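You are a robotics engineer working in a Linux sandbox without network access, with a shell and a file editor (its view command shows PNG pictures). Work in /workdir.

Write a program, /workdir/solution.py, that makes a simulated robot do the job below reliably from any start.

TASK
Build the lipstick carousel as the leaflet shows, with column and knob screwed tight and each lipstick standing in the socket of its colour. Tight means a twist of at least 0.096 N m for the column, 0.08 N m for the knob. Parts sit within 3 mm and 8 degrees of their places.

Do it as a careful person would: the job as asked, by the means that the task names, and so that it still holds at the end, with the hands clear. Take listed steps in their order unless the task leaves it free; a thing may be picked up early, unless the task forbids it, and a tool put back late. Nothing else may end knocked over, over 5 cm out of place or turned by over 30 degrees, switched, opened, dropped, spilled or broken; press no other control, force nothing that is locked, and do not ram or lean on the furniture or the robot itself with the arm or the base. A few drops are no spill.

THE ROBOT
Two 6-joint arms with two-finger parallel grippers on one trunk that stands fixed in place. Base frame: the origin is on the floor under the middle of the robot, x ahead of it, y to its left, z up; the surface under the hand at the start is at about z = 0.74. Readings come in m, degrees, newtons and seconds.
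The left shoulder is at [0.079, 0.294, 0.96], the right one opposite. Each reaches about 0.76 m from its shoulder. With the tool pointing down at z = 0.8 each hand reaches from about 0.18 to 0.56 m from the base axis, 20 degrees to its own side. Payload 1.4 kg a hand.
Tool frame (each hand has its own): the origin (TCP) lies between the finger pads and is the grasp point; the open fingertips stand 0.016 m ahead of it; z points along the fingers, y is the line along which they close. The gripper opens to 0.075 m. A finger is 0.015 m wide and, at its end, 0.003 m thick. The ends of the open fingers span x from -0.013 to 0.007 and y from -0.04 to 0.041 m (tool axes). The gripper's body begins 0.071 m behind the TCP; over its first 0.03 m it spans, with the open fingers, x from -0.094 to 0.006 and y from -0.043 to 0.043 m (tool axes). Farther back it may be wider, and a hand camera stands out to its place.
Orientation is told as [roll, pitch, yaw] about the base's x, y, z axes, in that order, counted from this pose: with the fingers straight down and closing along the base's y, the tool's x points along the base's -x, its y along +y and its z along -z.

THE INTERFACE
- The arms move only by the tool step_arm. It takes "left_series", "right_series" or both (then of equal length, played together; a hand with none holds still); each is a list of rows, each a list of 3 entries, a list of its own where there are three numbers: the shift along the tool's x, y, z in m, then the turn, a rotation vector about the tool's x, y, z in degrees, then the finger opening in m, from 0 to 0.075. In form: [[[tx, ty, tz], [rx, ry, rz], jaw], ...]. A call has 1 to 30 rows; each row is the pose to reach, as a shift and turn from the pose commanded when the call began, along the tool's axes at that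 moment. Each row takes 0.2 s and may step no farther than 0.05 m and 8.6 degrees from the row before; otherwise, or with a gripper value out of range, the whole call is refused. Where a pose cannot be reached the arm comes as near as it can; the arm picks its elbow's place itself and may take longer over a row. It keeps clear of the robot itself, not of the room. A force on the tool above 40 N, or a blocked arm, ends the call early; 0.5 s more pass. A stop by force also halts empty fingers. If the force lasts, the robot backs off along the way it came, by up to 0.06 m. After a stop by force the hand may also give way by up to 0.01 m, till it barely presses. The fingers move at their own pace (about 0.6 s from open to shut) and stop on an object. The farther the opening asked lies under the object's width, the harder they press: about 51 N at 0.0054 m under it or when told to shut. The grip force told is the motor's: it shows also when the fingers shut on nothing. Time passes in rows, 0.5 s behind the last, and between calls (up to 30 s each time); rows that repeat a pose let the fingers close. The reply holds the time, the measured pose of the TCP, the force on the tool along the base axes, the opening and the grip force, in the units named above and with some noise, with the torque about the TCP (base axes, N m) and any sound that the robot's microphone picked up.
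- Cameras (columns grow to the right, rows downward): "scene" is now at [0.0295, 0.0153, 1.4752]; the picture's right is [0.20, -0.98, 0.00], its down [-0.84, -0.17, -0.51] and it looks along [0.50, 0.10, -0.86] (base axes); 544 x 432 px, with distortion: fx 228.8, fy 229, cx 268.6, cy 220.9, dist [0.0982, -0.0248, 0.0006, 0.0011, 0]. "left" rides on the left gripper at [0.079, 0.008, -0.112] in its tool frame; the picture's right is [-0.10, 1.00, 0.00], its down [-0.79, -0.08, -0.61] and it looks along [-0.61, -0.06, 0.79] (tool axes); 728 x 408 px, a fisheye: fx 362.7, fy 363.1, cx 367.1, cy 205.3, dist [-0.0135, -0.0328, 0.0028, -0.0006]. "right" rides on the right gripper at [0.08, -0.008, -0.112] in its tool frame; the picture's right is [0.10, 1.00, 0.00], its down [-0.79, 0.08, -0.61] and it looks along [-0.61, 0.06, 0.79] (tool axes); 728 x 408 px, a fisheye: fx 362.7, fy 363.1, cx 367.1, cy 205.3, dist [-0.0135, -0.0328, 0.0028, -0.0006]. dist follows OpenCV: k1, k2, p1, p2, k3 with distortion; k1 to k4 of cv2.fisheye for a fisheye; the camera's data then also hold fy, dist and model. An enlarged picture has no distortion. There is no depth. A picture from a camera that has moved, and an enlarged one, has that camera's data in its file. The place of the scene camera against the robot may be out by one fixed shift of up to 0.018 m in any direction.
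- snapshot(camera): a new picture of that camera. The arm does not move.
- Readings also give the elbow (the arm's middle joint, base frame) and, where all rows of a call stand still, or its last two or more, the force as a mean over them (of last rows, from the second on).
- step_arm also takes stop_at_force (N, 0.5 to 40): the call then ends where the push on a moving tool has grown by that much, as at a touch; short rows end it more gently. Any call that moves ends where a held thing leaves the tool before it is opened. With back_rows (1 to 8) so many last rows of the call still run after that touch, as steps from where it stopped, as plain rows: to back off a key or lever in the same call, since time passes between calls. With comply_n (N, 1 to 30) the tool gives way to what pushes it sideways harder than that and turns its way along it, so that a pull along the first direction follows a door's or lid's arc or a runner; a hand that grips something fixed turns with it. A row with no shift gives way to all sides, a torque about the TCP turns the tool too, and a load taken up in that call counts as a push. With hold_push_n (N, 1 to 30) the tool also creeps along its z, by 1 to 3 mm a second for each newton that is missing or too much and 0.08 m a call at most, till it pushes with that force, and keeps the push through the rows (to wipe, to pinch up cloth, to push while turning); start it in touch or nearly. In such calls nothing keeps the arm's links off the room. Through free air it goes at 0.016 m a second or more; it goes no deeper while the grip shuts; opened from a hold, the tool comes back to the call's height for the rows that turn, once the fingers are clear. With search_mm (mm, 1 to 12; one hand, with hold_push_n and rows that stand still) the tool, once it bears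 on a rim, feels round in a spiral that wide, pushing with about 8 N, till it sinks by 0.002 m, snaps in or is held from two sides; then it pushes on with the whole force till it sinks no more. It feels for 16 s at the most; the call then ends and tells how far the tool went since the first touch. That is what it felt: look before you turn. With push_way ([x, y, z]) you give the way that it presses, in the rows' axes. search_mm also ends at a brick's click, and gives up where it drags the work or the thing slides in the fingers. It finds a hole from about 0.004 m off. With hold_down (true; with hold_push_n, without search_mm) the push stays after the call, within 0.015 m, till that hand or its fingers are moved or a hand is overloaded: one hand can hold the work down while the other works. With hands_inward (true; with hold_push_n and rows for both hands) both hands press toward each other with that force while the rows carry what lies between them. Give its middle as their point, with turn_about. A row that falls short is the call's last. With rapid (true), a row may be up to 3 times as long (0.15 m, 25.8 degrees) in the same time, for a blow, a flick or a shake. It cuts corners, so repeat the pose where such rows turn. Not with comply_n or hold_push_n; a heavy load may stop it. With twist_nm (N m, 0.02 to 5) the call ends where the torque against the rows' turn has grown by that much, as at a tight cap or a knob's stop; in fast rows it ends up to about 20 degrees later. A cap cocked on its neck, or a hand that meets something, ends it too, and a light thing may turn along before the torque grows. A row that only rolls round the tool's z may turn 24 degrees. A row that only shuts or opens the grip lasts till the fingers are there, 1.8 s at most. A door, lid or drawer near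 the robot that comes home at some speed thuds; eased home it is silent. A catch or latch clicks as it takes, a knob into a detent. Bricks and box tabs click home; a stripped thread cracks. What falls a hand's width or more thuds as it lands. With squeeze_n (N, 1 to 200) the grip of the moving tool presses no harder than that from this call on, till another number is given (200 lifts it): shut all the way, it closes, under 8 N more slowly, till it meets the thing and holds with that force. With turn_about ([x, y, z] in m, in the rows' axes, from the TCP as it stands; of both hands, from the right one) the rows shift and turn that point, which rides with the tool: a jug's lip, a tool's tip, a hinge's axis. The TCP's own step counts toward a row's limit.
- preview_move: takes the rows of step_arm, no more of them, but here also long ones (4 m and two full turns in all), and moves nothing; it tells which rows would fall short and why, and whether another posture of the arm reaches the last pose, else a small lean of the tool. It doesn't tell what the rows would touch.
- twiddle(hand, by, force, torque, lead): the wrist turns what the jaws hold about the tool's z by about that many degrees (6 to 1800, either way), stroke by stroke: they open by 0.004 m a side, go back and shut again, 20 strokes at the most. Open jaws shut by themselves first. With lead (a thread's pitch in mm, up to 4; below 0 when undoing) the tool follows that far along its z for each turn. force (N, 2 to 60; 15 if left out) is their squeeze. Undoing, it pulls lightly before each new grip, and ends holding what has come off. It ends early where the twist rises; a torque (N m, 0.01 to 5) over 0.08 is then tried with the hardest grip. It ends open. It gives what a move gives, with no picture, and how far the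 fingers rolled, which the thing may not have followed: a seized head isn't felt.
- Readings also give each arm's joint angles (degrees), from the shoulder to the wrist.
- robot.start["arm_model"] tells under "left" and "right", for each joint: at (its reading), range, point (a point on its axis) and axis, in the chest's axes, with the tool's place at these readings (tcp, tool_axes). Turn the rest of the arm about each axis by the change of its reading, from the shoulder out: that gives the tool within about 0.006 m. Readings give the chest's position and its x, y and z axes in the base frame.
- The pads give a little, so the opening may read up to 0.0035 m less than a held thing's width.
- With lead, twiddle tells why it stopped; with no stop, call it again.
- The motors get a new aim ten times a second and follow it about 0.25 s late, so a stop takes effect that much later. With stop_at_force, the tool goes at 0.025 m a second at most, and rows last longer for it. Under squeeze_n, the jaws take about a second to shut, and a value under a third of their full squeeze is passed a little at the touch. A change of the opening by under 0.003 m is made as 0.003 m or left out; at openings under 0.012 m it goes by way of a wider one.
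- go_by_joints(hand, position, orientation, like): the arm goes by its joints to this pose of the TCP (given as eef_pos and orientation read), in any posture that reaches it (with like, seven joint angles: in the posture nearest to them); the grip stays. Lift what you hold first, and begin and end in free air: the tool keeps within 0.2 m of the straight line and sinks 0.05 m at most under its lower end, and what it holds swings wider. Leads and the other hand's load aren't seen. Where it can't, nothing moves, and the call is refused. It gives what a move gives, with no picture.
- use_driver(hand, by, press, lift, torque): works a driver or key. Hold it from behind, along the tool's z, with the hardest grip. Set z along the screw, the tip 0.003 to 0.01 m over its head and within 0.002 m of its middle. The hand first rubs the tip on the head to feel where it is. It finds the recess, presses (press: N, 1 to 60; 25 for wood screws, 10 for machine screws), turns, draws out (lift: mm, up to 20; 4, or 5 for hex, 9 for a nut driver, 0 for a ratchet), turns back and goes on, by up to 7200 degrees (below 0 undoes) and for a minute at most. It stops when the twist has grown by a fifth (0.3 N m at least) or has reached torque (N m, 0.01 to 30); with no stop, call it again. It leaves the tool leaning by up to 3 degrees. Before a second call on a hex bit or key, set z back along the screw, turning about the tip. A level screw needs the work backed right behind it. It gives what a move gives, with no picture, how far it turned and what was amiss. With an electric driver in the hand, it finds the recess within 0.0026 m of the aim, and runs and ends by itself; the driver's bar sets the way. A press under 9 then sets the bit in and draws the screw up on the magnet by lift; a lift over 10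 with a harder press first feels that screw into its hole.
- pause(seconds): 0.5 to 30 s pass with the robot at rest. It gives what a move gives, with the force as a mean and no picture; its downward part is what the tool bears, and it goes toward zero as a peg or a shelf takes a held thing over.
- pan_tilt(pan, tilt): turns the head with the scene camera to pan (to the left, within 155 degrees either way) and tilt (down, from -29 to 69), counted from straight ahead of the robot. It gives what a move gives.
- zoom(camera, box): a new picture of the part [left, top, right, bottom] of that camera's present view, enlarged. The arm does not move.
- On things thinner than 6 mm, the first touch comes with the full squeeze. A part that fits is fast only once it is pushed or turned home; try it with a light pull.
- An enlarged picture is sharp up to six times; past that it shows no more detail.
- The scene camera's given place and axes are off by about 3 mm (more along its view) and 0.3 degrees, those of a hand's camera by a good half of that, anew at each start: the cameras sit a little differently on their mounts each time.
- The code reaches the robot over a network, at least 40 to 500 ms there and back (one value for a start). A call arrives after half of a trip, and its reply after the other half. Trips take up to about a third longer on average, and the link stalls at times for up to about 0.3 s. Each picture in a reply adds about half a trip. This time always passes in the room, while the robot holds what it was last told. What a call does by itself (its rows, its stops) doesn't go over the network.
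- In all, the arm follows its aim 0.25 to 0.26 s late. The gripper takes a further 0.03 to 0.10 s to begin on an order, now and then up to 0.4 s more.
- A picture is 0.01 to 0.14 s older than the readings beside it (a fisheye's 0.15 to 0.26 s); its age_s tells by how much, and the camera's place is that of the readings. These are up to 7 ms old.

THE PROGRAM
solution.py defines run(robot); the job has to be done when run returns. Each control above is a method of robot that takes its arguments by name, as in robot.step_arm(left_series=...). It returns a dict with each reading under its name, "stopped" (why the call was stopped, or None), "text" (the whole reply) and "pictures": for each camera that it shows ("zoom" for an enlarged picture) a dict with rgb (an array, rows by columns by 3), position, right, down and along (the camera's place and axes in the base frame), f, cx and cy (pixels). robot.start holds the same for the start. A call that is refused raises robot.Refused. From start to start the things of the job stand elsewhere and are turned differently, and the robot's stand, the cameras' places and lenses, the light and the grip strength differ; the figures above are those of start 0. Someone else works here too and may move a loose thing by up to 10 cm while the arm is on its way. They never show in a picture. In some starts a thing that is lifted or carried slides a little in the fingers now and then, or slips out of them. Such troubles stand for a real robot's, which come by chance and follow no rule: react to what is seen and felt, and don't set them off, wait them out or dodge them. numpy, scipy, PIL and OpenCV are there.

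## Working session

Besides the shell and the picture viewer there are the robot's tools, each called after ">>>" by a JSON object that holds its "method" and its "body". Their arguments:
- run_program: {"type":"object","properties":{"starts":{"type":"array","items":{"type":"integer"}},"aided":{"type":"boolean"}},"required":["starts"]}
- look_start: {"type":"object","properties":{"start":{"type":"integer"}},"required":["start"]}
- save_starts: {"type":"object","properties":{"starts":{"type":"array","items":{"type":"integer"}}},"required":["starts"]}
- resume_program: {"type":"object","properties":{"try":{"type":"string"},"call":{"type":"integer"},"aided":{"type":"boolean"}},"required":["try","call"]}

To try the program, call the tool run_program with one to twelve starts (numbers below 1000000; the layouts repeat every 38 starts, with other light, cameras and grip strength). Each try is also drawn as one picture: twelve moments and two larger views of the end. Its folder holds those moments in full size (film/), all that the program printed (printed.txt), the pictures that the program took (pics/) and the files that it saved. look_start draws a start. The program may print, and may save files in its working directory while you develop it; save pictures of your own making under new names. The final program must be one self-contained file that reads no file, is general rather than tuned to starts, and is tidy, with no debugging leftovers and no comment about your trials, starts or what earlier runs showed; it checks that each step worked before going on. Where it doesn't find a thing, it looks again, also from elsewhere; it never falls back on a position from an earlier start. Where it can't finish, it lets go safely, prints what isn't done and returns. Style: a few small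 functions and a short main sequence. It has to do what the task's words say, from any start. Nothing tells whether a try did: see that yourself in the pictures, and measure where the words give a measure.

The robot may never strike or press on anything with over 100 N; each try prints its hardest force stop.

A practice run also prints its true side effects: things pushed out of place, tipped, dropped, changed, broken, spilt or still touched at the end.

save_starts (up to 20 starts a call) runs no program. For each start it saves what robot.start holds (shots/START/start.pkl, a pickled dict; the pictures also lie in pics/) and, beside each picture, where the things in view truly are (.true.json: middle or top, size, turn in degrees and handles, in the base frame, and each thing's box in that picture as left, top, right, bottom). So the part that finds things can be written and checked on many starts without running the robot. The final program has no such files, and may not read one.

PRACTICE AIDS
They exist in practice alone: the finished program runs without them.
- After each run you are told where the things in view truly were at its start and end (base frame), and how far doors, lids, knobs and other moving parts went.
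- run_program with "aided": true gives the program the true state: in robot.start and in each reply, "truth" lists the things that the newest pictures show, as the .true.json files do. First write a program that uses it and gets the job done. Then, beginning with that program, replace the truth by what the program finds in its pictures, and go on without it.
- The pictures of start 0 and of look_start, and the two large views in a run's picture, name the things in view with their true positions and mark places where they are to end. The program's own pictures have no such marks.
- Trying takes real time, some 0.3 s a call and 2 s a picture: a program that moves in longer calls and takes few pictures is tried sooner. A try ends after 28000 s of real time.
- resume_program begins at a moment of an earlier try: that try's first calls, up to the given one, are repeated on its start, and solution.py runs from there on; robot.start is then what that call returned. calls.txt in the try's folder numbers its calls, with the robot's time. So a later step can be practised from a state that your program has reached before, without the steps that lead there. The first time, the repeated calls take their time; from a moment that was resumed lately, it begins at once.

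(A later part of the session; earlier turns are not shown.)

```bash
cd /workdir && wc -l src/*.py tools/*.py
```

```text
   120 src/10_geometry.py
   156 src/20_shapes.py
   106 src/25_parts.py
   285 src/30_vision.py
   172 src/35_finding.py
    57 src/40_gripper.py
   108 src/45_kinematics.py
   189 src/50_arm.py
   122 src/55_grips.py
   125 src/60_bench.py
    78 src/65_search.py
    41 src/70_handling.py
    75 tools/ba.py
    10 tools/build.py
    46 tools/cam.py
  1581 tools/core.py
    93 tools/dev.py
    47 tools/devrun.py
    18 tools/drive.py
    31 tools/kin.py
    31 tools/mock.py
    14 tools/mont.py
    23 tools/t_find.py
    20 tools/t_plan.py
     7 tools/t_show.py
     8 tools/x1.py
    36 tools/x2.py
    12 tools/x3.py
    45 tools/x4.py
    13 tools/x5.py
    59 tools/x6.py
    52 tools/x7.py
    30 tools/x_survey.py
    47 tools/xlib.py
  3857 total
```

```bash
cd /workdir && cat src/10_geometry.py src/20_shapes.py src/25_parts.py
```

```text
"""Builds the lipstick carousel: ring, lower tier, dividers, column, upper tier, knob, lipsticks.

All places are 4x4 poses in the board's frame: the origin is where the post's axis meets the
board's top, x points away from the robot, z up. Lengths are in metres, angles in radians.
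"""
import collections
import contextlib
import functools

import cv2
import numpy as np
from scipy import ndimage
from scipy.sparse.csgraph import dijkstra
from scipy.spatial.distance import cdist
from scipy.spatial.transform import Rotation

MM = 0.001
DEG = np.pi / 180
X, Y, Z = np.eye(3)
HERE = np.eye(4)
RANDOM = np.random.default_rng(0)
inv = np.linalg.inv
norm = np.linalg.norm


# ---------------------------------------------------------------- poses

def unit(v):
    return v / (norm(v, axis=-1, keepdims=True) + 1e-12)


def pose(turn=(0, 0, 0), at=(0, 0, 0)):
    """Poses from rotation vectors and places; stacks are allowed."""
    turn, at = np.broadcast_arrays(np.asarray(turn, float), np.asarray(at, float))
    T = np.tile(np.eye(4), turn.shape[:-1] + (1, 1))
    T[..., :3, :3] = Rotation.from_rotvec(turn.reshape(-1, 3).copy()).as_matrix().reshape(turn.shape + (3,))
    T[..., :3, 3] = at
    return T


def shift(x=0.0, y=0.0, z=0.0):
    return pose(at=np.stack(np.broadcast_arrays(x, y, z), -1))


def spin(axis, angle):
    return pose(np.multiply.outer(angle, axis))


def frame(z, at, x=X):
    """The pose at a place with this z axis and its x axis as near to the given one as may be."""
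    z = unit(np.asarray(z, float))
    y = np.cross(z, x)
    y = unit(y if norm(y) > 1e-3 else np.cross(z, Y + Z / 2))
    T = pose(at=at)
    T[:3, :3] = np.column_stack([np.cross(y, z), y, z])
    return T


def carry(T, points):
    """Points moved by a pose, or by each pose of a stack."""
    points = np.asarray(points, float)
    at = T[..., :3, 3] if points.ndim == 1 else T[..., None, :3, 3]
    return points @ np.swapaxes(T[..., :3, :3], -1, -2) + at


def nudge(T, twist):
    """A pose turned about its own origin by twist[:3] and shifted by twist[3:], in outer axes."""
    twist = np.asarray(twist, float)
    out = pose(twist[..., :3]) @ T
    out[..., :3, 3] = T[..., :3, 3] + twist[..., 3:]
    return out


def gap(A, B):
    """The twist that nudges A onto B."""
    turn = B[..., :3, :3] @ np.swapaxes(A[..., :3, :3], -1, -2)
    turn = Rotation.from_matrix(turn.reshape(-1, 3, 3)).as_rotvec().reshape(turn.shape[:-1])
    return np.concatenate([turn, B[..., :3, 3] - A[..., :3, 3]], -1)


def between(A, B, step, turn=6 * DEG):
    """Poses on the straight way from A to B, at most a step or a turn apart; B is the last."""
    twist = gap(A, B)
    count = int(np.ceil(max(norm(twist[:3]) / turn, norm(twist[3:]) / step, 1)))
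    return nudge(A, np.outer(np.arange(1, count + 1) / count, twist))


def spread(turn, move, axes=np.eye(3)):
    """The covariance of a twist, from standard deviations about and along the given axes."""
    both = np.kron(np.eye(2), axes)
    return both @ np.diag(np.r_[np.ones(3) * turn, np.ones(3) * move] ** 2) @ both.T


def repivot(offset):
    """Maps a twist about one point to the same motion told about a point this much farther on."""
    A = np.eye(6)
    A[3:, :3] = np.cross(offset, np.eye(3))
    return A


def angle_between(a, b):
    return np.arccos(np.clip(unit(a) @ unit(b), -1, 1))


def wrap(angle, period=2 * np.pi):
    return (angle + period / 2) % period - period / 2


def grid(*axes):
    """All combinations of the given values, one in each row."""
    return np.stack(np.meshgrid(*axes, indexing="ij"), -1).reshape(-1, len(axes))


def circle(count):
    turn = np.arange(count) * 2 * np.pi / count
    return np.column_stack([np.cos(turn), np.sin(turn), 0 * turn])


class Trouble(Exception):
    """A step did not work out."""
# ---------------------------------------------------------------- shapes

class Shape:
    """A rigid thing: solids for clearance and hiding, and the edges by which pictures show it.

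    The methods that build it take millimetres. Each edge names the colour on its inner side.
    """

    def __init__(self):
        self.tubes, self.boxes, self.balls = np.zeros((0, 6)), np.zeros((0, 6)), np.zeros((0, 4))
        self.rims, self.flanks, self.bands, self.lines = [], [], [], []
        self.low, self.high = np.zeros(3), np.zeros(3)

    def reach_to(self, low, high):
        self.low, self.high = np.minimum(self.low, low), np.maximum(self.high, high)
        return self

    def tube(self, outer, low, high, inner=None, at=(0, 0)):
        inner = -outer if inner is None else inner
        row = [*at, (outer + inner) / 2, (outer - inner) / 2, (high + low) / 2, (high - low) / 2]
        self.tubes = np.vstack([self.tubes, np.array(row) * MM])
        return self.reach_to(np.r_[np.subtract(at, outer), low] * MM, np.r_[np.add(at, outer), high] * MM)

    def box(self, low, high):
        low, high = np.minimum(low, high) * MM, np.maximum(low, high) * MM
        self.boxes = np.vstack([self.boxes, np.r_[high + low, high - low] / 2])
        return self.reach_to(low, high)

    def of_balls(self, balls):
        """Rows of x, y, z and radius, in metres."""
        self.balls = balls
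        self.low, self.high = (balls[:, :3] - balls[:, 3:]).min(0), (balls[:, :3] + balls[:, 3:]).max(0)
        return self

    def rim(self, radius, height, colour, at=(0, 0), outline=False):
        """A level circle. With a radius below 0 it rims a hole; outline keeps only the far side
        (1) or the near side (-1)."""
        self.rims.append((np.r_[at, height] * MM, radius * MM, colour, outline))
        return self

    def flank(self, start, end, radius, colour, side=None):
        """The two sides of a round bar as the eye sees them, or only the one toward side."""
        self.flanks.append((np.array(start) * MM, np.array(end) * MM, radius * MM, colour, side))
        return self

    def line(self, start, end, out, colour):
        self.lines.append((np.array(start) * MM, np.array(end) * MM, np.array(out, float), colour))
        return self

    def band(self, radius, low, high, colour):
        """The two edges of a band round a bar of this colour."""
        self.bands += [(radius * MM, low * MM, Z, colour), (radius * MM, high * MM, -Z, colour)]
        return self

    def bar(self, radius, low, high, colour, bevel=0.8):
        """An upright round bar with its whole outline."""
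        self.tube(radius, low, high).flank((0, 0, low + 2), (0, 0, high - 2), radius, colour)
        return self.rim(radius, low + bevel, colour, outline=-1).rim(radius, high - bevel, colour, outline=1)

    def distance(self, points):
        """How far points in the shape's own frame lie outside it."""
        p = points.astype(np.float32)[..., None, :]
        best = np.full(points.shape[:-1], 9.0, np.float32)
        if len(self.tubes):
            x, y, middle, wall, level, height = self.tubes.T.astype(np.float32)
            a = np.abs(np.hypot(p[..., 0] - x, p[..., 1] - y) - middle) - wall
            b = np.abs(p[..., 2] - level) - height
            best = np.where((a > 0) & (b > 0), np.hypot(a, b), np.maximum(a, b)).min(-1)
        if len(self.boxes):
            boxes = self.boxes.astype(np.float32)
            a, b, c = (np.abs(p[..., i] - boxes[:, i]) - boxes[:, i + 3] for i in range(3))
            out = np.sqrt(np.maximum(a, 0) ** 2 + np.maximum(b, 0) ** 2 + np.maximum(c, 0) ** 2)
            best = np.minimum(best, (out + np.minimum(np.maximum(np.maximum(a, b), c), 0)).min(-1))
        if len(self.balls):
            best = np.minimum(best, (cdist(points, self.balls[:, :3]) - self.balls[:, 3]).min(-1))
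        return best

    def skin(self):
        """Points on the outside, as balls of no size."""
        points = []
        for x, y, middle, wall, level, height in self.tubes:
            round_it = (middle + wall) * circle(int(8 + (middle + wall) / (2.5 * MM))) + [x, y, level]
            points += [round_it + z * Z for z in np.linspace(-height, height, 2 + int(height / (8 * MM)))]
        for box in self.boxes:
            points.append(box[:3] + grid(*(np.linspace(-a, a, 2 + int(a / (8 * MM))) for a in box[3:])))
        return np.pad(np.vstack(points), ((0, 0), (0, 1)))

    def edges(self, eye, pitch):
        """Points on the edges, about pitch apart, with directions along and out, and colours."""
        found = []

        def stretch(start, end, out, colour):
            count = int(np.clip(norm(end - start) / pitch, 3, 110))
            points = start + np.outer((np.arange(count) + 0.5) / count, end - start)
            found.append((points, np.tile(unit(end - start), (count, 1)), np.tile(out, (count, 1)), colour))

        for middle, radius, colour, outline in self.rims:
            out = circle(int(np.clip(2 * np.pi * abs(radius) / pitch, 12, 140)))
            if outline:
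                facing = ((eye - middle - radius * out) * out).sum(1) > 0
                out = out[facing == (outline * (eye[2] - middle[2]) < 0)]
            found.append((middle + abs(radius) * out, np.cross(Z, out), np.sign(radius) * out, colour))
        for start, end, radius, colour, side in self.flanks:
            along = unit(end - start)
            toward = eye - start - ((eye - start) @ along) * along
            cos = radius / max(norm(toward), radius)
            if cos < 1:
                for sign in (-1, 1):
                    out = cos * unit(toward) + sign * np.sqrt(1 - cos ** 2) * np.cross(along, unit(toward))
                    if side is None or min(out @ np.transpose(side)) > 0:
                        stretch(start + radius * out, end + radius * out, out, colour)
        for radius, level, out, colour in self.bands:
            front = circle(40)[circle(40) @ unit(eye * [1, 1, 0]) > 0.5]
            found.append((radius * front + level * Z, np.cross(Z, front), np.tile(out, (len(front), 1)), colour))
        for line in self.lines:
            stretch(*line)
        colours = np.concatenate([np.full(len(edge[0]), edge[3], object) for edge in found])
        return *(np.vstack([edge[i] for edge in found]) for i in range(3)), colours


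def bounds(shape, T):
    middle, half = carry(T, (shape.high + shape.low) / 2), np.abs(T[:3, :3]) @ (shape.high - shape.low) / 2
    return middle - half, middle + half


def nearby(points, things, reach):
    """Those of the things that come within reach of the box round the points."""
    low, high = points.min(0) - reach, points.max(0) + reach
    return [thing for thing in things for a, b in [bounds(*thing)] if (a < high).all() and (b > low).all()]


def clearance(points, things, most=30 * MM):
    """The distance from points to the nearest of things, a list of (shape, pose), up to most."""
    flat = points.reshape(-1, 3).astype(np.float32)
    best = np.broadcast_to(most, points.shape[:-1]).astype(np.float32).reshape(-1)
    columns = np.ascontiguousarray(flat.T)
    for shape, T in things:
        low, high = np.float32(bounds(shape, T))[..., None]
        near = np.flatnonzero(((columns + best > low) & (columns - best < high)).all(0))
        if len(near):
            best[near] = np.minimum(best[near], shape.distance((flat[near] - T[:3, 3]) @ T[:3, :3]))
    return best.reshape(points.shape[:-1])


def room_for(balls, poses, things, most=30 * MM):
    """For each pose of a set of balls, how far the set stays clear of things."""
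    return (clearance(carry(poses, balls[:, :3]), things, most + balls[:, 3]) - balls[:, 3]).min(-1)


def in_sight(eye, points, things):
    """Which of the points the eye can see past things."""
    if not len(points):
        return np.zeros(0, bool)
    steps = np.r_[1.5, 2.3, 3.2, 4.5, 6, 8, np.arange(10, 40, 2.5), np.arange(40, 110, 4)] * MM
    rays = points[:, None] + steps[:, None] * unit(eye - points)[:, None]
    return clearance(rays, nearby(rays[:, [0, -1]].reshape(-1, 3), things, 0), 1 * MM).min(1) >= 0
# ---------------------------------------------------------------- the kit, in millimetres

TABLE = -12 * MM
HOLDERS = [(66, -108), (66, -160), (66, -212), (8, -108), (8, -160)]
PEGS = [(-62, -108), (-62, -190)]
RACK = [(48, 88), (48, 118), (48, 148), (48, 178)]


def make_board():
    """The board with its holders, pegs and rack, and the rim of the foot where that belongs."""
    s = Shape().box((-99.3, -389.3, -12), (99.3, 389.3, 0))
    for sign in (-1, 1):
        for level, way in ((-1, Z), (-9, -Z)):
            s.flank((sign * 98.6, -385, level), (sign * 98.6, 385, level), 1, "board", [sign * X, way])
            s.flank((-95, sign * 388.5, level), (95, sign * 388.5, level), 1, "board", [sign * Y, way])
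    s.rim(59.8, 14, "bright", outline=1).rim(60.1, 13.7, "bright", outline=-1)
    for at in HOLDERS:
        s.tube(14.8, 0, 7.5, 10.8, at).rim(14.8, 7.8, "bright", at).rim(-10.75, 7.9, "bright", at)
    for at in PEGS:
        s.tube(4.5, 0, 8, at=at).rim(4.5, 8.3, "bright", at)
    for x, y in RACK:
        for sign in (-1, 1):
            s.box((x - 20, y + sign * 2, 0), (x + 20, y + sign * 5, 12))
    return s


BOARD = make_board()
ROOM = (Shape().box((-235, -600, -200), (600, 600, -12)).box((-900, -800, -200), (800, -585, 900))
        .box((-900, 660, -200), (800, 800, 900)).box((570, -800, -200), (800, 800, 900)))
STAND = (Shape().box((-80, -422, 795), (167, 422, 860)).tube(35, 850, 1600, at=(-35, 0))
         .tube(45, 850, 975, at=(60, 300)).tube(45, 850, 975, at=(60, -300)))


def make_foot():
    s = Shape().tube(59.8, 0, 13.7).tube(5, 12, 66)
    return s.rim(59.8, 14, "bright", outline=1).rim(60.1, 13.7, "bright", outline=-1)


def make_ring():
    return Shape().tube(23.9, 0, 7.7, 5.8).rim(23.9, 7.7, "bright").rim(-5.6, 7.7, "bright")


def make_lower_tier():
    s = Shape().tube(77.5, 0, 5, 5.6).tube(77, 0, 19.6, 74.8).tube(13.8, 0, 29.3, 5.6)
    s.rim(77.2, 19.9, "bright").rim(-74.3, 19.9, "bright").rim(78.1, 2, "bright", outline=-1)
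    s.rim(13.9, 29.4, "bright").rim(-5.4, 29.5, "bright")
    for way in circle(4):
        for side in np.outer((-1, 1), np.cross(Z, way)):
            s.box(16.8 * way + 2 * side, 73.2 * way + 4.8 * side + 14.6 * Z)
            for off, out in ((1.85, -side), (5, side)):
                s.line(22 * way + off * side + 14.9 * Z, 68 * way + off * side + 14.9 * Z, out, "bright")
    return s


SOCKETS = 42 * circle(5)[:, :2]


def make_upper_tier():
    s = Shape().tube(57.8, 0, 4.5, 5.6).tube(12.3, 0, 23.5, 5.6)
    s.rim(58, 4.7, "bright", outline=1).rim(58, 3.5, "bright", outline=-1)
    s.rim(12.4, 23.6, "any").rim(-5.4, 23.6, "bright")
    for at in SOCKETS:
        s.tube(13.4, 0, 21.3, 10.8, at)
        for side, level in ((1, 21.6), (-1, 19.5)):
            s.rim(13.7, level, "vivid", at, side).rim(-10.2, level, "vivid", at, side)
    return s


def make_divider():
    s = Shape().box((-25, -1.5, 0), (25, 1.5, 60))
    for y in (-1.5, 1.5):
        s.line((-22, y, 60), (22, y, 60), Z + Y * y, "any")
        for sign in (-1, 1):
            s.line((sign * 25, y, 14), (sign * 25, y, 57), sign * X + Y * y, "any")
    return s


def make_column():
    s = Shape().bar(12.4, 0, 50, "gold").rim(-5.3, 0, "any")
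    return s.tube(5, 0, 86).flank((0, 0, 53), (0, 0, 84), 4.9, "gold").rim(4.8, 85.5, "gold", outline=1)


def make_knob():
    s = Shape().tube(13.3, 11.5, 24.2).tube(7, 0, 28).tube(9.6, 0, 16)
    s.flank((0, 0, 13), (0, 0, 23), 13.5, "gold").flank((0, 0, 1), (0, 0, 7), 9.8, "gold")
    s.rim(13.5, 11.5, "gold", outline=-1).rim(13.3, 24.3, "gold", outline=1).rim(13.4, 24.3, "any", outline=-1)
    return s.rim(9.8, 0.2, "any").rim(-5.45, 0.2, "any")


def make_lipstick(colour):
    s = Shape().tube(10, 0, 72).rim(10, 0.8, colour, outline=-1).rim(10, 71.2, colour, outline=1)
    for low, high in ((2, 18), (29, 70)):
        s.flank((0, 0, low), (0, 0, high), 10, colour)
    return s.band(10.3, 20.5, 26, colour)


def make_leaflet():
    """The sheet, from the middle of its lower edge, with the wedge that it lies on."""
    s = Shape().box((-8, -211, -200), (297, 211, 0)).line((0, -205, 0), (0, 205, 0), -X, "white")
    for sign in (-1, 1):
        s.line((5, sign * 210, 0), (290, sign * 210, 0), sign * Y, "white")
    return s


LEAFLET = make_leaflet()
SLOPE = shift(z=-6 * MM) @ spin(Y, -60 * DEG)
```

```bash
cd /workdir && cat src/30_vision.py src/35_finding.py
```

```text
# ---------------------------------------------------------------- pictures

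WOOD = np.array([0.22, 0.40])
# Each colour is a patch in the plane of log(red / green) and log(green / blue): the two ends
# of its middle line and its half width.
COLOURS = {
    "wood": ((0.21, 0.38), (0.28, 0.50), 0.06),
    "board": ((-0.08, 0.06), (-0.04, 0.12), 0.05),
    "white": ((0.04, 0.07), (0.10, 0.19), 0.05),
    "gold": ((0.12, 0.40), (0.42, 1.05), 0.065),
    "rose": ((0.26, 0.04), (0.53, 0.07), 0.07),
    "red": ((0.95, 0.03), (1.60, 0.03), 0.2),
    "orange": ((0.64, 0.68), (0.79, 1.10), 0.14),
    "brown": ((0.40, 0.30), (0.56, 0.52), 0.08),
    "pink": ((0.35, -0.10), (0.63, -0.07), 0.07),
    "purple": ((0.55, -0.32), (0.82, -0.68), 0.14),
}


class View:
    """A picture with its lens and its place. The robot's own parts are masked out."""

    def __init__(self, picture, place, cast=(0, 0)):
        self.lens = {key: value for key, value in picture.items() if key != "rgb"}
        self.rgb, self.place, self.cast = picture["rgb"], place, np.asarray(cast, np.float32)
        self.masked = np.zeros(self.rgb.shape[:2], np.uint8)
        self.fence = None
        self.maps = {}
        if picture.get("model") == "fisheye":
            cv2.circle(self.masked, (int(picture["cx"]), int(picture["cy"])), int(picture["f"] * 1.48),
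                       2, int(picture["f"]))

    def project(self, points):
        x, y, z = np.moveaxis((points - self.place[:3, 3]) @ self.place[:3, :3], -1, 0)
        lens, k = self.lens, self.lens.get("dist")
        if lens.get("model") == "fisheye":
            r = np.hypot(x, y) + 1e-9
            t = np.minimum(np.arctan2(r, z), 1.3)
            scale = t * np.polyval([*k[::-1], 1], t * t) / r
            a, b = x * scale, y * scale
        else:
            a, b = x / np.maximum(z, 1e-3), y / np.maximum(z, 1e-3)
            if k is not None:
                r2 = np.minimum(a * a + b * b, 3.5)
                scale = np.polyval([k[4], k[1], k[0], 1], r2)
                a, b = (a * scale + 2 * k[2] * a * b + k[3] * (r2 + 2 * a * a),
                        b * scale + 2 * k[3] * a * b + k[2] * (r2 + 2 * b * b))
        return np.stack([lens["f"] * a + lens["cx"], lens.get("fy", lens["f"]) * b + lens["cy"]], -1)

    def pick(self, image, pixels, outside=0, how=cv2.INTER_LINEAR):
        """The values of an image of this view's size at any array of pixel places."""
        flat = np.clip(pixels.reshape(-1, 2), -9, 9999).astype(np.float32)
        rows = np.pad(flat, ((0, 512 - len(flat) % 512), (0, 0))).reshape(-1, 512, 2)
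        values = cv2.remap(image, rows, None, how, borderValue=outside)
        return values.reshape(-1, *image.shape[2:])[:len(flat)].reshape(pixels.shape[:-1] + image.shape[2:])

    def mask(self, outlines, margin):
        """Masks the convex hull of each set of points, widened by margin pixels."""
        covered = np.zeros_like(self.masked)
        for points in outlines:
            hull = cv2.convexHull(np.clip(self.project(points), -9999, 9999).round().astype(np.int32))
            cv2.fillConvexPoly(covered, hull, 1)
            cv2.polylines(covered, [hull], True, 1, 2 * margin + 1)
        self.masked = np.maximum(self.masked, covered)

    def shows(self, points, pixels=None):
        """Which points are in the picture and not behind the robot."""
        pixels = self.project(points) if pixels is None else pixels
        state = self.pick(self.masked, pixels, 2, cv2.INTER_NEAREST)
        if self.fence is None:
            return state == 0
        return state <= (points @ self.fence[:3] > self.fence[3])

    def pixel_size(self, point):
        return norm(point - self.place[:3, 3]) / self.lens["f"]

    def tint(self, rgb):
        log = np.log(np.maximum(rgb, 0) + 4, dtype=np.float32)
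        return log[..., :2] - log[..., 1:] - self.cast

    def likeness(self, colour):
        """For each pixel, how well it has this colour, from 0 to 1."""
        if "tint" not in self.maps:
            self.maps["tint"] = self.tint(cv2.GaussianBlur(self.rgb.astype(np.float32), (0, 0), 1.0))
        if colour not in self.maps:
            if colour == "dark":
                grey = self.rgb.mean(2, dtype=np.float32)
                self.maps[colour] = 1 - grey / (cv2.GaussianBlur(grey, (0, 0), self.lens["f"] / 45) + 1)
            elif colour == "vivid":
                self.maps[colour] = np.clip(2.5 * self.maps["tint"][..., 0] - 0.3, 0, 1)
            else:
                self.maps[colour] = likeness(self.maps["tint"], colour)
        return self.maps[colour]


def likeness(tint, colour):
    start, end, width = (np.array(value, np.float32) for value in COLOURS[colour])
    share = np.clip((tint - start) @ (end - start) / ((end - start) ** 2).sum(), 0, 1)
    off = ((tint - start - share[..., None] * (end - start)) ** 2).sum(-1) / width ** 2
    return 1 / (1 + off ** 2)


def colour_cast(picture):
    """How far a camera's colours are off, judged by the wooden table."""
    tint = View(picture, None).tint(cv2.blur(picture["rgb"], (5, 5)).astype(np.float32))
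    tint = tint[picture["rgb"].mean(2) > 60] - WOOD
    cast = np.zeros(2)
    for reach in (0.14, 0.08, 0.05):
        near = norm(tint - cast, axis=1) < reach
        cast = np.median(tint[near], 0) if near.sum() > 500 else cast
    return cast


def find_edges(view, points, along, out, colours, reach):
    """Seeks each edge across its line, within reach pixels.

    Returns the unit normals, the pixels found and which of them are plain enough to use.
    """
    pixels = view.project(points)
    tangent = unit(view.project(points + along * 1e-4) - pixels)
    normal = tangent[:, ::-1] * [1, -1]
    normal *= np.sign(((view.project(points + out * 1e-4) - pixels) * normal).sum(1))[:, None]
    stride = max(0.5, reach / 10)
    steps = np.arange(-reach - 5 * stride, reach + 5.01 * stride, stride)
    places = pixels[:, None] + steps[:, None] * normal[:, None]
    places = places + np.multiply.outer([-1, 0, 1], tangent)[:, :, None]
    rgb = view.pick(view.rgb, places, how=cv2.INTER_CUBIC).mean(0, dtype=np.float32)
    rgb = ndimage.gaussian_filter1d(rgb, 1.0, axis=1)
    level = rgb.mean((1, 2))[:, None, None] + 15
    fall = (rgb[:, 3:-5] - rgb[:, 5:-3]) / level
    tint = view.tint(rgb)
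    strength, trust = norm(fall, axis=2) / 1.7, np.ones(fall.shape[:2])
    for colour in set(colours):
        rows = colours == colour
        if colour in ("bright", "dark"):
            strength[rows] = fall[rows].mean(2) * (1 if colour == "bright" else -1)
        elif colour == "vivid":
            strength[rows] = (np.ptp(rgb[rows, 3:-5], axis=2) - np.ptp(rgb[rows, 5:-3], axis=2)) / level[rows, 0]
        elif colour == "board":
            strength[rows] = fall[rows] @ [-2.5, 1.5, 1.0]
        elif colour != "any":
            match = likeness(tint[rows], colour)
            trust[rows] = 0.1 + 0.9 * match[:, :-8] * (1 - 0.7 * match[:, 8:])
    steps, rows = steps[4:-4], np.arange(len(points))
    peak = (strength[:, 1:-1] >= strength[:, :-2]) & (strength[:, 1:-1] >= strength[:, 2:])
    score = (np.sqrt(np.maximum(strength, 0)) * trust * np.exp(-0.5 * (steps / reach) ** 2))[:, 1:-1] * peak
    best = score.argmax(1) + 1
    before, top, after = (strength[rows, best + k] for k in (-1, 0, 1))
    offset = steps[best] + stride * np.clip((before - after) / np.minimum(2 * (before + after - 2 * top), -1e-9), -1, 1)
    found = pixels + offset[:, None] * normal
    plain = (score.max(1) > 0.04) & (top > 0.025) & view.shows(points, found)
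    return normal, found, plain


class Fit:
    """The pose that lays a shape's edges on those in the views, near a guess with a covariance.

    share is the part of the edges in sight that the pictures bear out, count their number, and
    info what they tell about a twist of the pose.
    """

    def __init__(self, shape, guess, doubt, views, hiders=(), reach=6 * MM, start=None, slop=0.12 * MM):
        self.shape, self.pose, self.slop, sighted = shape, guess if start is None else start, slop, None
        for step in (1, 0.6, 0.35, 0.2, 0.1, 0):
            if sighted is None or norm(gap(sighted, self.pose) * np.repeat([0.04, 1], 3)) > 2 * MM:
                sighted = self.pose
                edges = [self.edges_in(view, hiders) for view in views]
            matches = [self.match(view, *edge, reach * step) for view, edge in zip(views, edges)]
            for _ in range(3):
                self.info, pull, self.count = map(sum, zip(*(self.weigh(*match) for match in matches)))
                self.doubt = inv(self.info + inv(doubt))
                self.pose = nudge(self.pose, self.doubt @ (pull - np.linalg.solve(doubt, gap(guess, self.pose))))
        self.total = sum(len(edge[0]) for edge in edges)
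        self.share, self.merit = self.count / max(self.total, 15 + 6 * len(views)), self.count - 0.35 * self.total

    def edges_in(self, view, hiders):
        T, eye = self.pose, view.place[:3, 3]
        size = norm(T[:3, 3] - eye) / view.lens["f"]
        points, along, out, colours = self.shape.edges(carry(inv(T), eye), np.clip(5 * size, 1.2 * MM, 4 * MM))
        keep = view.shows(carry(T, points))
        keep[keep] = in_sight(eye, carry(T, (points + 0.5 * MM * out)[keep]), [(self.shape, T), *hiders])
        return points[keep], along[keep], out[keep], colours[keep]

    def match(self, view, points, along, out, colours, reach):
        if not len(points):
            return view, points, np.zeros((0, 2)), np.zeros((0, 2)), 1.0, 1.0
        there, turn = carry(self.pose, points), self.pose[:3, :3].T
        size = np.median(norm(there - view.place[:3, 3], axis=1)) / view.lens["f"]
        noise = np.hypot(0.3, self.slop / size)
        reach = np.clip(reach / size, 5 * noise, 40)
        normal, found, plain = find_edges(view, there, along @ turn, out @ turn, colours, reach)
        return view, points[plain], normal[plain], found[plain], noise, max(1.3 * noise, reach / 5)

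    def weigh(self, view, points, normal, found, noise, slack):
        there = carry(self.pose, points)
        pixels = view.project(there)
        miss = ((found - pixels) * normal).sum(1)
        slope = np.stack([((view.project(there + 1e-5 * e) - pixels) * normal).sum(1) / 1e-5 for e in (X, Y, Z)], 1)
        jacobian = np.hstack([np.cross(there - self.pose[:3, 3], slope), slope])
        weight = 1 / (1 + (miss / slack) ** 2) / slack ** 2 / (2 + len(points) / 60)
        return (jacobian.T * weight) @ jacobian, (jacobian.T * weight) @ miss, (np.abs(miss) < 2.2 * noise).sum()


def climb(score, guess, doubt, rounds=8, count=300):
    """The pose near a guess that scores best, by drawing from a narrowing cloud of poses."""
    middle, cloud = np.zeros(6), doubt
    for _ in range(rounds):
        twists = RANDOM.multivariate_normal(middle, cloud, count, method="cholesky")
        far = (twists @ inv(doubt) * twists).sum(1)
        best = twists[np.argsort(0.002 * far - score(nudge(guess, twists)))[:count // 10]]
        cloud = 0.3 * cloud + 0.7 * (best - middle).T @ (best - middle) / len(best)
        middle = best.mean(0)
    return nudge(guess, middle)


def peaks(places, scores, count, apart):
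    """The indices of the best scores whose places lie apart."""
    scores, found = scores.astype(float), []
    while len(found) < count and np.isfinite(scores).any():
        found.append(scores.argmax())
        scores[norm(places - places[found[-1]], axis=1) < apart] = -np.inf
    return found


def agreement(view, patches, poses):
    """How well, at each pose, the view has the colour of each patch (points, colour, weight)."""
    total = 0
    for points, colour, weight in patches:
        there = carry(poses, points)
        pixels = view.project(there)
        match = view.pick(view.likeness(colour), pixels)
        total = total + weight * ((match - 0.4) * view.shows(there, pixels)).sum(-1)
    return total


def board_patches():
    """Points on and round the board with the colours that they should have."""
    flat = np.vstack([grid([-135, -112, -104, -96, -88, -65, 0, 65, 88, 96, 104, 112, 135], range(-375, 376, 25), [0]),
                      grid(range(-90, 91, 20), [-425, -402, -394, -386, -378, 378, 386, 394, 402, 425], [0])]) * MM
    on = (np.abs(flat[:, 0]) < 0.1) & (np.abs(flat[:, 1]) < 0.39)
    top = np.vstack([flat[on], 68 * MM * circle(30), 76 * MM * circle(30)])
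    top = top[BOARD.distance(top + 6 * MM * Z) > 5 * MM]
    foot = np.vstack([radius * MM * circle(30) for radius in (30, 46, 55)]) + 14 * MM * Z
    holders = np.vstack([13 * MM * circle(10) + np.r_[at, 8] * MM for at in HOLDERS])
    return [(top, "board", 1 / 300), (flat[~on] + TABLE * Z / 2, "wood", 1 / 300),
            (foot, "white", 1 / 150), (holders, "white", 1 / 200)]


BOARD_PATCHES = board_patches()


def locate_camera(view, doubt, hiders=()):
    """Corrects a view's place by the board that it shows. doubt is about the camera's own place.

    Returns what the picture told about that place, or None if it did not show the board well.
    """
    to_board = repivot(-view.place[:3, 3])
    doubt = to_board @ doubt @ to_board.T
    looseness = np.sqrt(np.trace(doubt[3:, 3:]))
    starts, least = [HERE], 30
    if looseness > 6 * MM:
        starts += [climb(lambda poses: agreement(view, BOARD_PATCHES, poses), HERE, doubt, 10) for _ in range(3)]
        least = 120
    fits = [Fit(BOARD, HERE, doubt, [view], hiders, np.clip(2 * looseness, 3 * MM, 6 * MM), start) for start in starts]
    best = max(fits, key=lambda fit: fit.count)
    if best.share < 0.45 or best.count < least:
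        return None
    view.place = inv(best.pose) @ view.place
    return to_board.T @ best.info @ to_board


def find_board(view):
    """The board's pose in the robot's frame from a view of the scene camera, or None."""
    def score(poses):
        return agreement(view, BOARD_PATCHES, poses)

    x, y, yaw = grid(np.arange(0.28, 0.7, 0.025), np.arange(-0.35, 0.36, 0.035), np.arange(-70, 71, 7) * DEG).T
    guesses = shift(x, y, 0.752) @ spin(Z, yaw)
    scores, fits = np.concatenate([score(some) for some in np.array_split(guesses, 20)]), []
    for guess in guesses[peaks(guesses[:, :3, 3], scores, 4, 0.06)]:
        guess = climb(score, guess, spread([0.3 * DEG, 0.3 * DEG, 4 * DEG], [20 * MM, 25 * MM, 10 * MM]))
        fits.append(Fit(BOARD, guess, spread([0.3 * DEG, 0.3 * DEG, 1 * DEG], 10 * MM), [view], reach=10 * MM))
    best = max(fits, key=lambda fit: fit.count * fit.share)
    foot_seen = view.shows(carry(best.pose, 60 * MM * circle(20))).mean() > 0.5
    return best.pose if best.share > 0.4 and best.count > 100 and foot_seen else None
# ---------------------------------------------------------------- finding the parts

FLIP = spin(X, np.pi)
STANDING = HERE[None]
ROUND = 10


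def lying(radius, count=24):
    return shift(z=radius * MM) @ spin(Z, np.arange(count) * 2 * np.pi / count) @ spin(Y, np.pi / 2)


class Kind:
    """A kind of part: its shape and colour, and its postures, the ways it may lie on a flat top.

    A turn by period degrees leaves it the same. twins are turns about its middle that leave its
    outline much the same, and marks are the coloured patches that tell them apart.
    """

    def __init__(self, name, shape, colour, postures, period=ROUND, twins=STANDING, marks=()):
        self.name, self.shape, self.colour, self.skin, self.period = name, shape, colour, shape.skin(), period
        self.middle, self.size = shift(z=shape.high[2] / 2), norm(shape.high - shape.low) / 2
        self.postures = [lies @ self.middle for lies in postures]
        self.twins, self.marks = self.middle @ twins @ inv(self.middle), marks
        points = RANDOM.uniform(shape.low - 12 * MM, shape.high + 12 * MM, (20000, 3))
        depth = shape.distance(points)
        self.inside = points[depth < 0][:80]
        self.outside = points[(depth > 7 * MM) & (norm(points[:, :2], axis=1) > shape.high[0])][:60]

    def alike(self, T):
        """The poses that cannot be told from this one."""
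        if self.period == ROUND:
            T = frame(T[:3, 2], T[:3, 3], Z)
        return T @ turns(360, self.period)

    def doubt(self, T, move, flat=False):
        """The covariance of a pose whose outside may be off by so much."""
        scale = np.array([0.03, 0.03, 1]) if flat else 1
        to_origin = repivot(T[:3, 3] - (T @ self.middle)[:3, 3])
        return to_origin @ spread(scale * move / self.size, move * np.where(flat, [1, 1, 0.08], 1)) @ to_origin.T


class Part:
    """A part that is "lost", "loose", "held" or "built" in; flat if it lies on a level top."""

    def __init__(self, kind, state="lost", pose=None):
        self.kind, self.state, self.pose, self.flat = kind, state, pose, False

    @property
    def middle(self):
        return (self.pose @ self.kind.middle)[:3, 3]


class Hull:
    """For each cell of a space over the table, how well the views agree that it has a colour."""

    STEP = 4 * MM

    def __init__(self, views, low, high, things):
        axes = [np.arange(a, b, self.STEP, np.float32) for a, b in zip(low, high)]
        self.low, self.size, self.cells = np.array(low), [len(axis) for axis in axes], grid(*axes)
        self.views, self.count, self.free = [], np.full(len(self.cells), 0.5, np.float32), True
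        for view in views:
            near = np.flatnonzero(norm(self.cells - view.place[:3, 3].astype(np.float32), axis=1) < 0.42)
            pixels = view.project(self.cells[near]).astype(np.float32)
            shown = view.shows(self.cells[near], pixels)
            self.views.append((view, near[shown], pixels[shown]))
            self.count[near[shown]] += 1
        self.seen = self.count.reshape(self.size) > 1
        self.clear(things)

    def clear(self, things):
        """Leaves out the cells that known things fill."""
        self.free &= clearance(self.cells, things, 3 * MM).reshape(self.size) > 2 * MM

    def glow(self, colour):
        glow = np.full(len(self.cells), 0.2, np.float32)
        for view, cells, pixels in self.views:
            glow[cells] += view.pick(view.likeness(colour), pixels)
        return (glow / self.count).reshape(self.size)

    def guesses(self, kind):
        """For each likely place of a kind of part, the poses that best fill the cells of its
        colour there, each with whether it lies flat."""
        glow = self.glow(kind.colour)
        unexplained = glow * self.free

        def score(poses):
            inside, outside = (ndimage.map_coordinates(
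                cells, np.moveaxis((carry(poses, points) - self.low) / self.STEP, -1, 0), order=1).mean(-1)
                for cells, points in ((unexplained, kind.inside), (glow, kind.outside)))
            return inside - 0.8 * outside

        strength = ndimage.uniform_filter((unexplained * self.seen)[:, :, :12].max(2), 5)[::2, ::2]
        best = np.argsort(-strength, None)[:min(8000 // sum(map(len, kind.postures)), 9 + (strength > 0.2).sum())]
        x, y = np.array(np.unravel_index(best, strength.shape)) * 2 * self.STEP + self.low[:2, None]
        beyond = np.maximum(np.abs(x) - 0.1, np.abs(y) - 0.39)
        spots = np.vstack([shift(x, y, 0)[beyond < 20 * MM], shift(x, y, TABLE)[beyond > 0]])[:, None]
        tries = [spots @ nudge(lies, np.pad(-lies[:, :2, 3], ((0, 0), (3, 1)))) @ inv(kind.middle) for lies in kind.postures]
        scores = [score(some) for some in tries]
        for spot in peaks(spots[:, 0, :3, 3], np.hstack(scores).max(1), 5, 25 * MM):
            near = norm((spots - spots[spot])[:, 0, :3, 3], axis=1) < 20 * MM
            seeds = [some[near].reshape(-1, 4, 4)[marks[near].argmax()] for some, marks in zip(tries, scores)]
            seeds = np.array([climb(score, seed, kind.doubt(seed, 4 * MM, True), 5, 150) for seed in seeds])
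            best = seeds[score(seeds).argmax()]
            yield [(seed, True) for seed in seeds] + [(climb(score, best, kind.doubt(best, 7 * MM), count=200), False)]


def best_views(views, kind, T, count=5):
    """The nearest of the views that show most of a part."""
    middle = (T @ kind.middle)[:3, 3]
    shown = [view for view in views if view.shows(carry(T, kind.inside)).mean() > 0.5]
    return sorted(shown, key=lambda view: view.pixel_size(middle))[:count]


def fit_part(kind, guesses, views, hiders):
    """The best fit to several views from rough guesses at one place."""
    views, fits = best_views(views, kind, guesses[0][0]), []
    for guess, flat in guesses if views else ():
        for reach in (5 * MM, 3 * MM) if kind.marks else (5 * MM,):
            twins = guess @ kind.twins
            guess = twins[np.argmax(sum(agreement(view, kind.marks, twins) for view in views))]
            fit = Fit(kind.shape, guess, kind.doubt(guess, 4 * MM, flat), views, hiders, reach, slop=0.35 * MM)
            guess = fit.pose
        ways = unit(np.array([view.place[:3, 3] for view in views]) - fit.pose[:3, 3])
        afloat = abs(room_for(kind.skin, fit.pose, hiders))
        fit.merit += fit.total * (0.06 * flat - max(afloat - 1.5 * MM, 0) / (12 * MM))
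        fit.flat, fit.sure = flat, fit.share > 0.55 and afloat < 2.5 * MM and cdist(ways, ways).max() > 0.4
        fits.append(fit)
    return max(fits, key=lambda fit: fit.merit, default=None)


def find_part(kind, hull, views, hiders):
    """The best fit of a kind of part anywhere in a hull, or None."""
    fits = []
    for guesses in hull.guesses(kind):
        fits += filter(None, [fit_part(kind, guesses, views, hiders)])
        if fits and fits[-1].sure and fits[-1].share > 0.75:
            break
    return max(fits, key=lambda fit: fit.merit, default=None)


def find_leaflet(views):
    """The leaflet's pose, or None."""
    white = np.vstack([grid([6, 14], range(-200, 201, 20), [0]), grid(range(20, 290, 20), [-204, 204], [0])]) * MM
    wood = np.vstack([grid([-8, -20], range(-200, 201, 20), [0]), grid(range(0, 130, 10), [-218, 218], [0])]) * MM

    def score(poses):
        return sum(agreement(view, [(white, "white", 0.01), (wood, "wood", 0.01)], poses) for view in views)

    x, y, yaw = grid(np.arange(0.11, 0.3, 0.014), np.arange(-0.2, 0.21, 0.04), np.arange(-24, 25, 6) * DEG).T
    guesses = shift(x, y) @ spin(Z, yaw) @ SLOPE
    doubt = spread([0.1 * DEG, 0.3 * DEG, 3 * DEG], [8 * MM, 20 * MM, 0.5 * MM])
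    guess = climb(score, guesses[score(guesses).argmax()], doubt, count=150)
    fit = Fit(LEAFLET, guess, doubt, views, reach=10 * MM)
    return fit.pose if fit.share > 0.4 else None


def turns(stop, step):
    return spin(Z, np.arange(0, stop, step) * DEG)


SLOTS = np.vstack([radius * MM * circle(4) for radius in range(24, 68, 4)]) + 13 * MM * Z
COLLARS = (np.pad(SOCKETS, ((0, 0), (0, 1)))[:, None] + 12.2 * circle(16) + 21.5 * Z) * MM
FOOT = Kind("foot", make_foot(), "white", [STANDING])
RING = Kind("bearing ring", make_ring(), "white", [STANDING])
LOWER_TIER = Kind("lower tier", make_lower_tier(), "white", [STANDING], 90, turns(90, 1), [(SLOTS, "dark", 1)])
UPPER_TIER = Kind("upper tier", make_upper_tier(), "white", [STANDING], 72, turns(72, 1), [(np.vstack(COLLARS), "vivid", 1)])
DIVIDER = Kind("divider", make_divider(), "rose", [turns(180, 15), lying(1.5, 12) @ spin(Z, np.pi / 2)], 180)
COLUMN = Kind("column", make_column(), "gold", [STANDING, lying(12.5)])
KNOB = Kind("knob", make_knob(), "gold", [STANDING, shift(z=28 * MM) @ FLIP[None], lying(14, 12)])
LIPSTICKS = [Kind(colour + " lipstick", make_lipstick(colour), colour, [STANDING, lying(10)[:12]], ROUND, np.array([HERE, FLIP]),
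                  [(10 * MM * circle(16) + 23 * MM * Z, colour, -1)]) for colour in ("red", "orange", "pink", "purple", "brown")]
```

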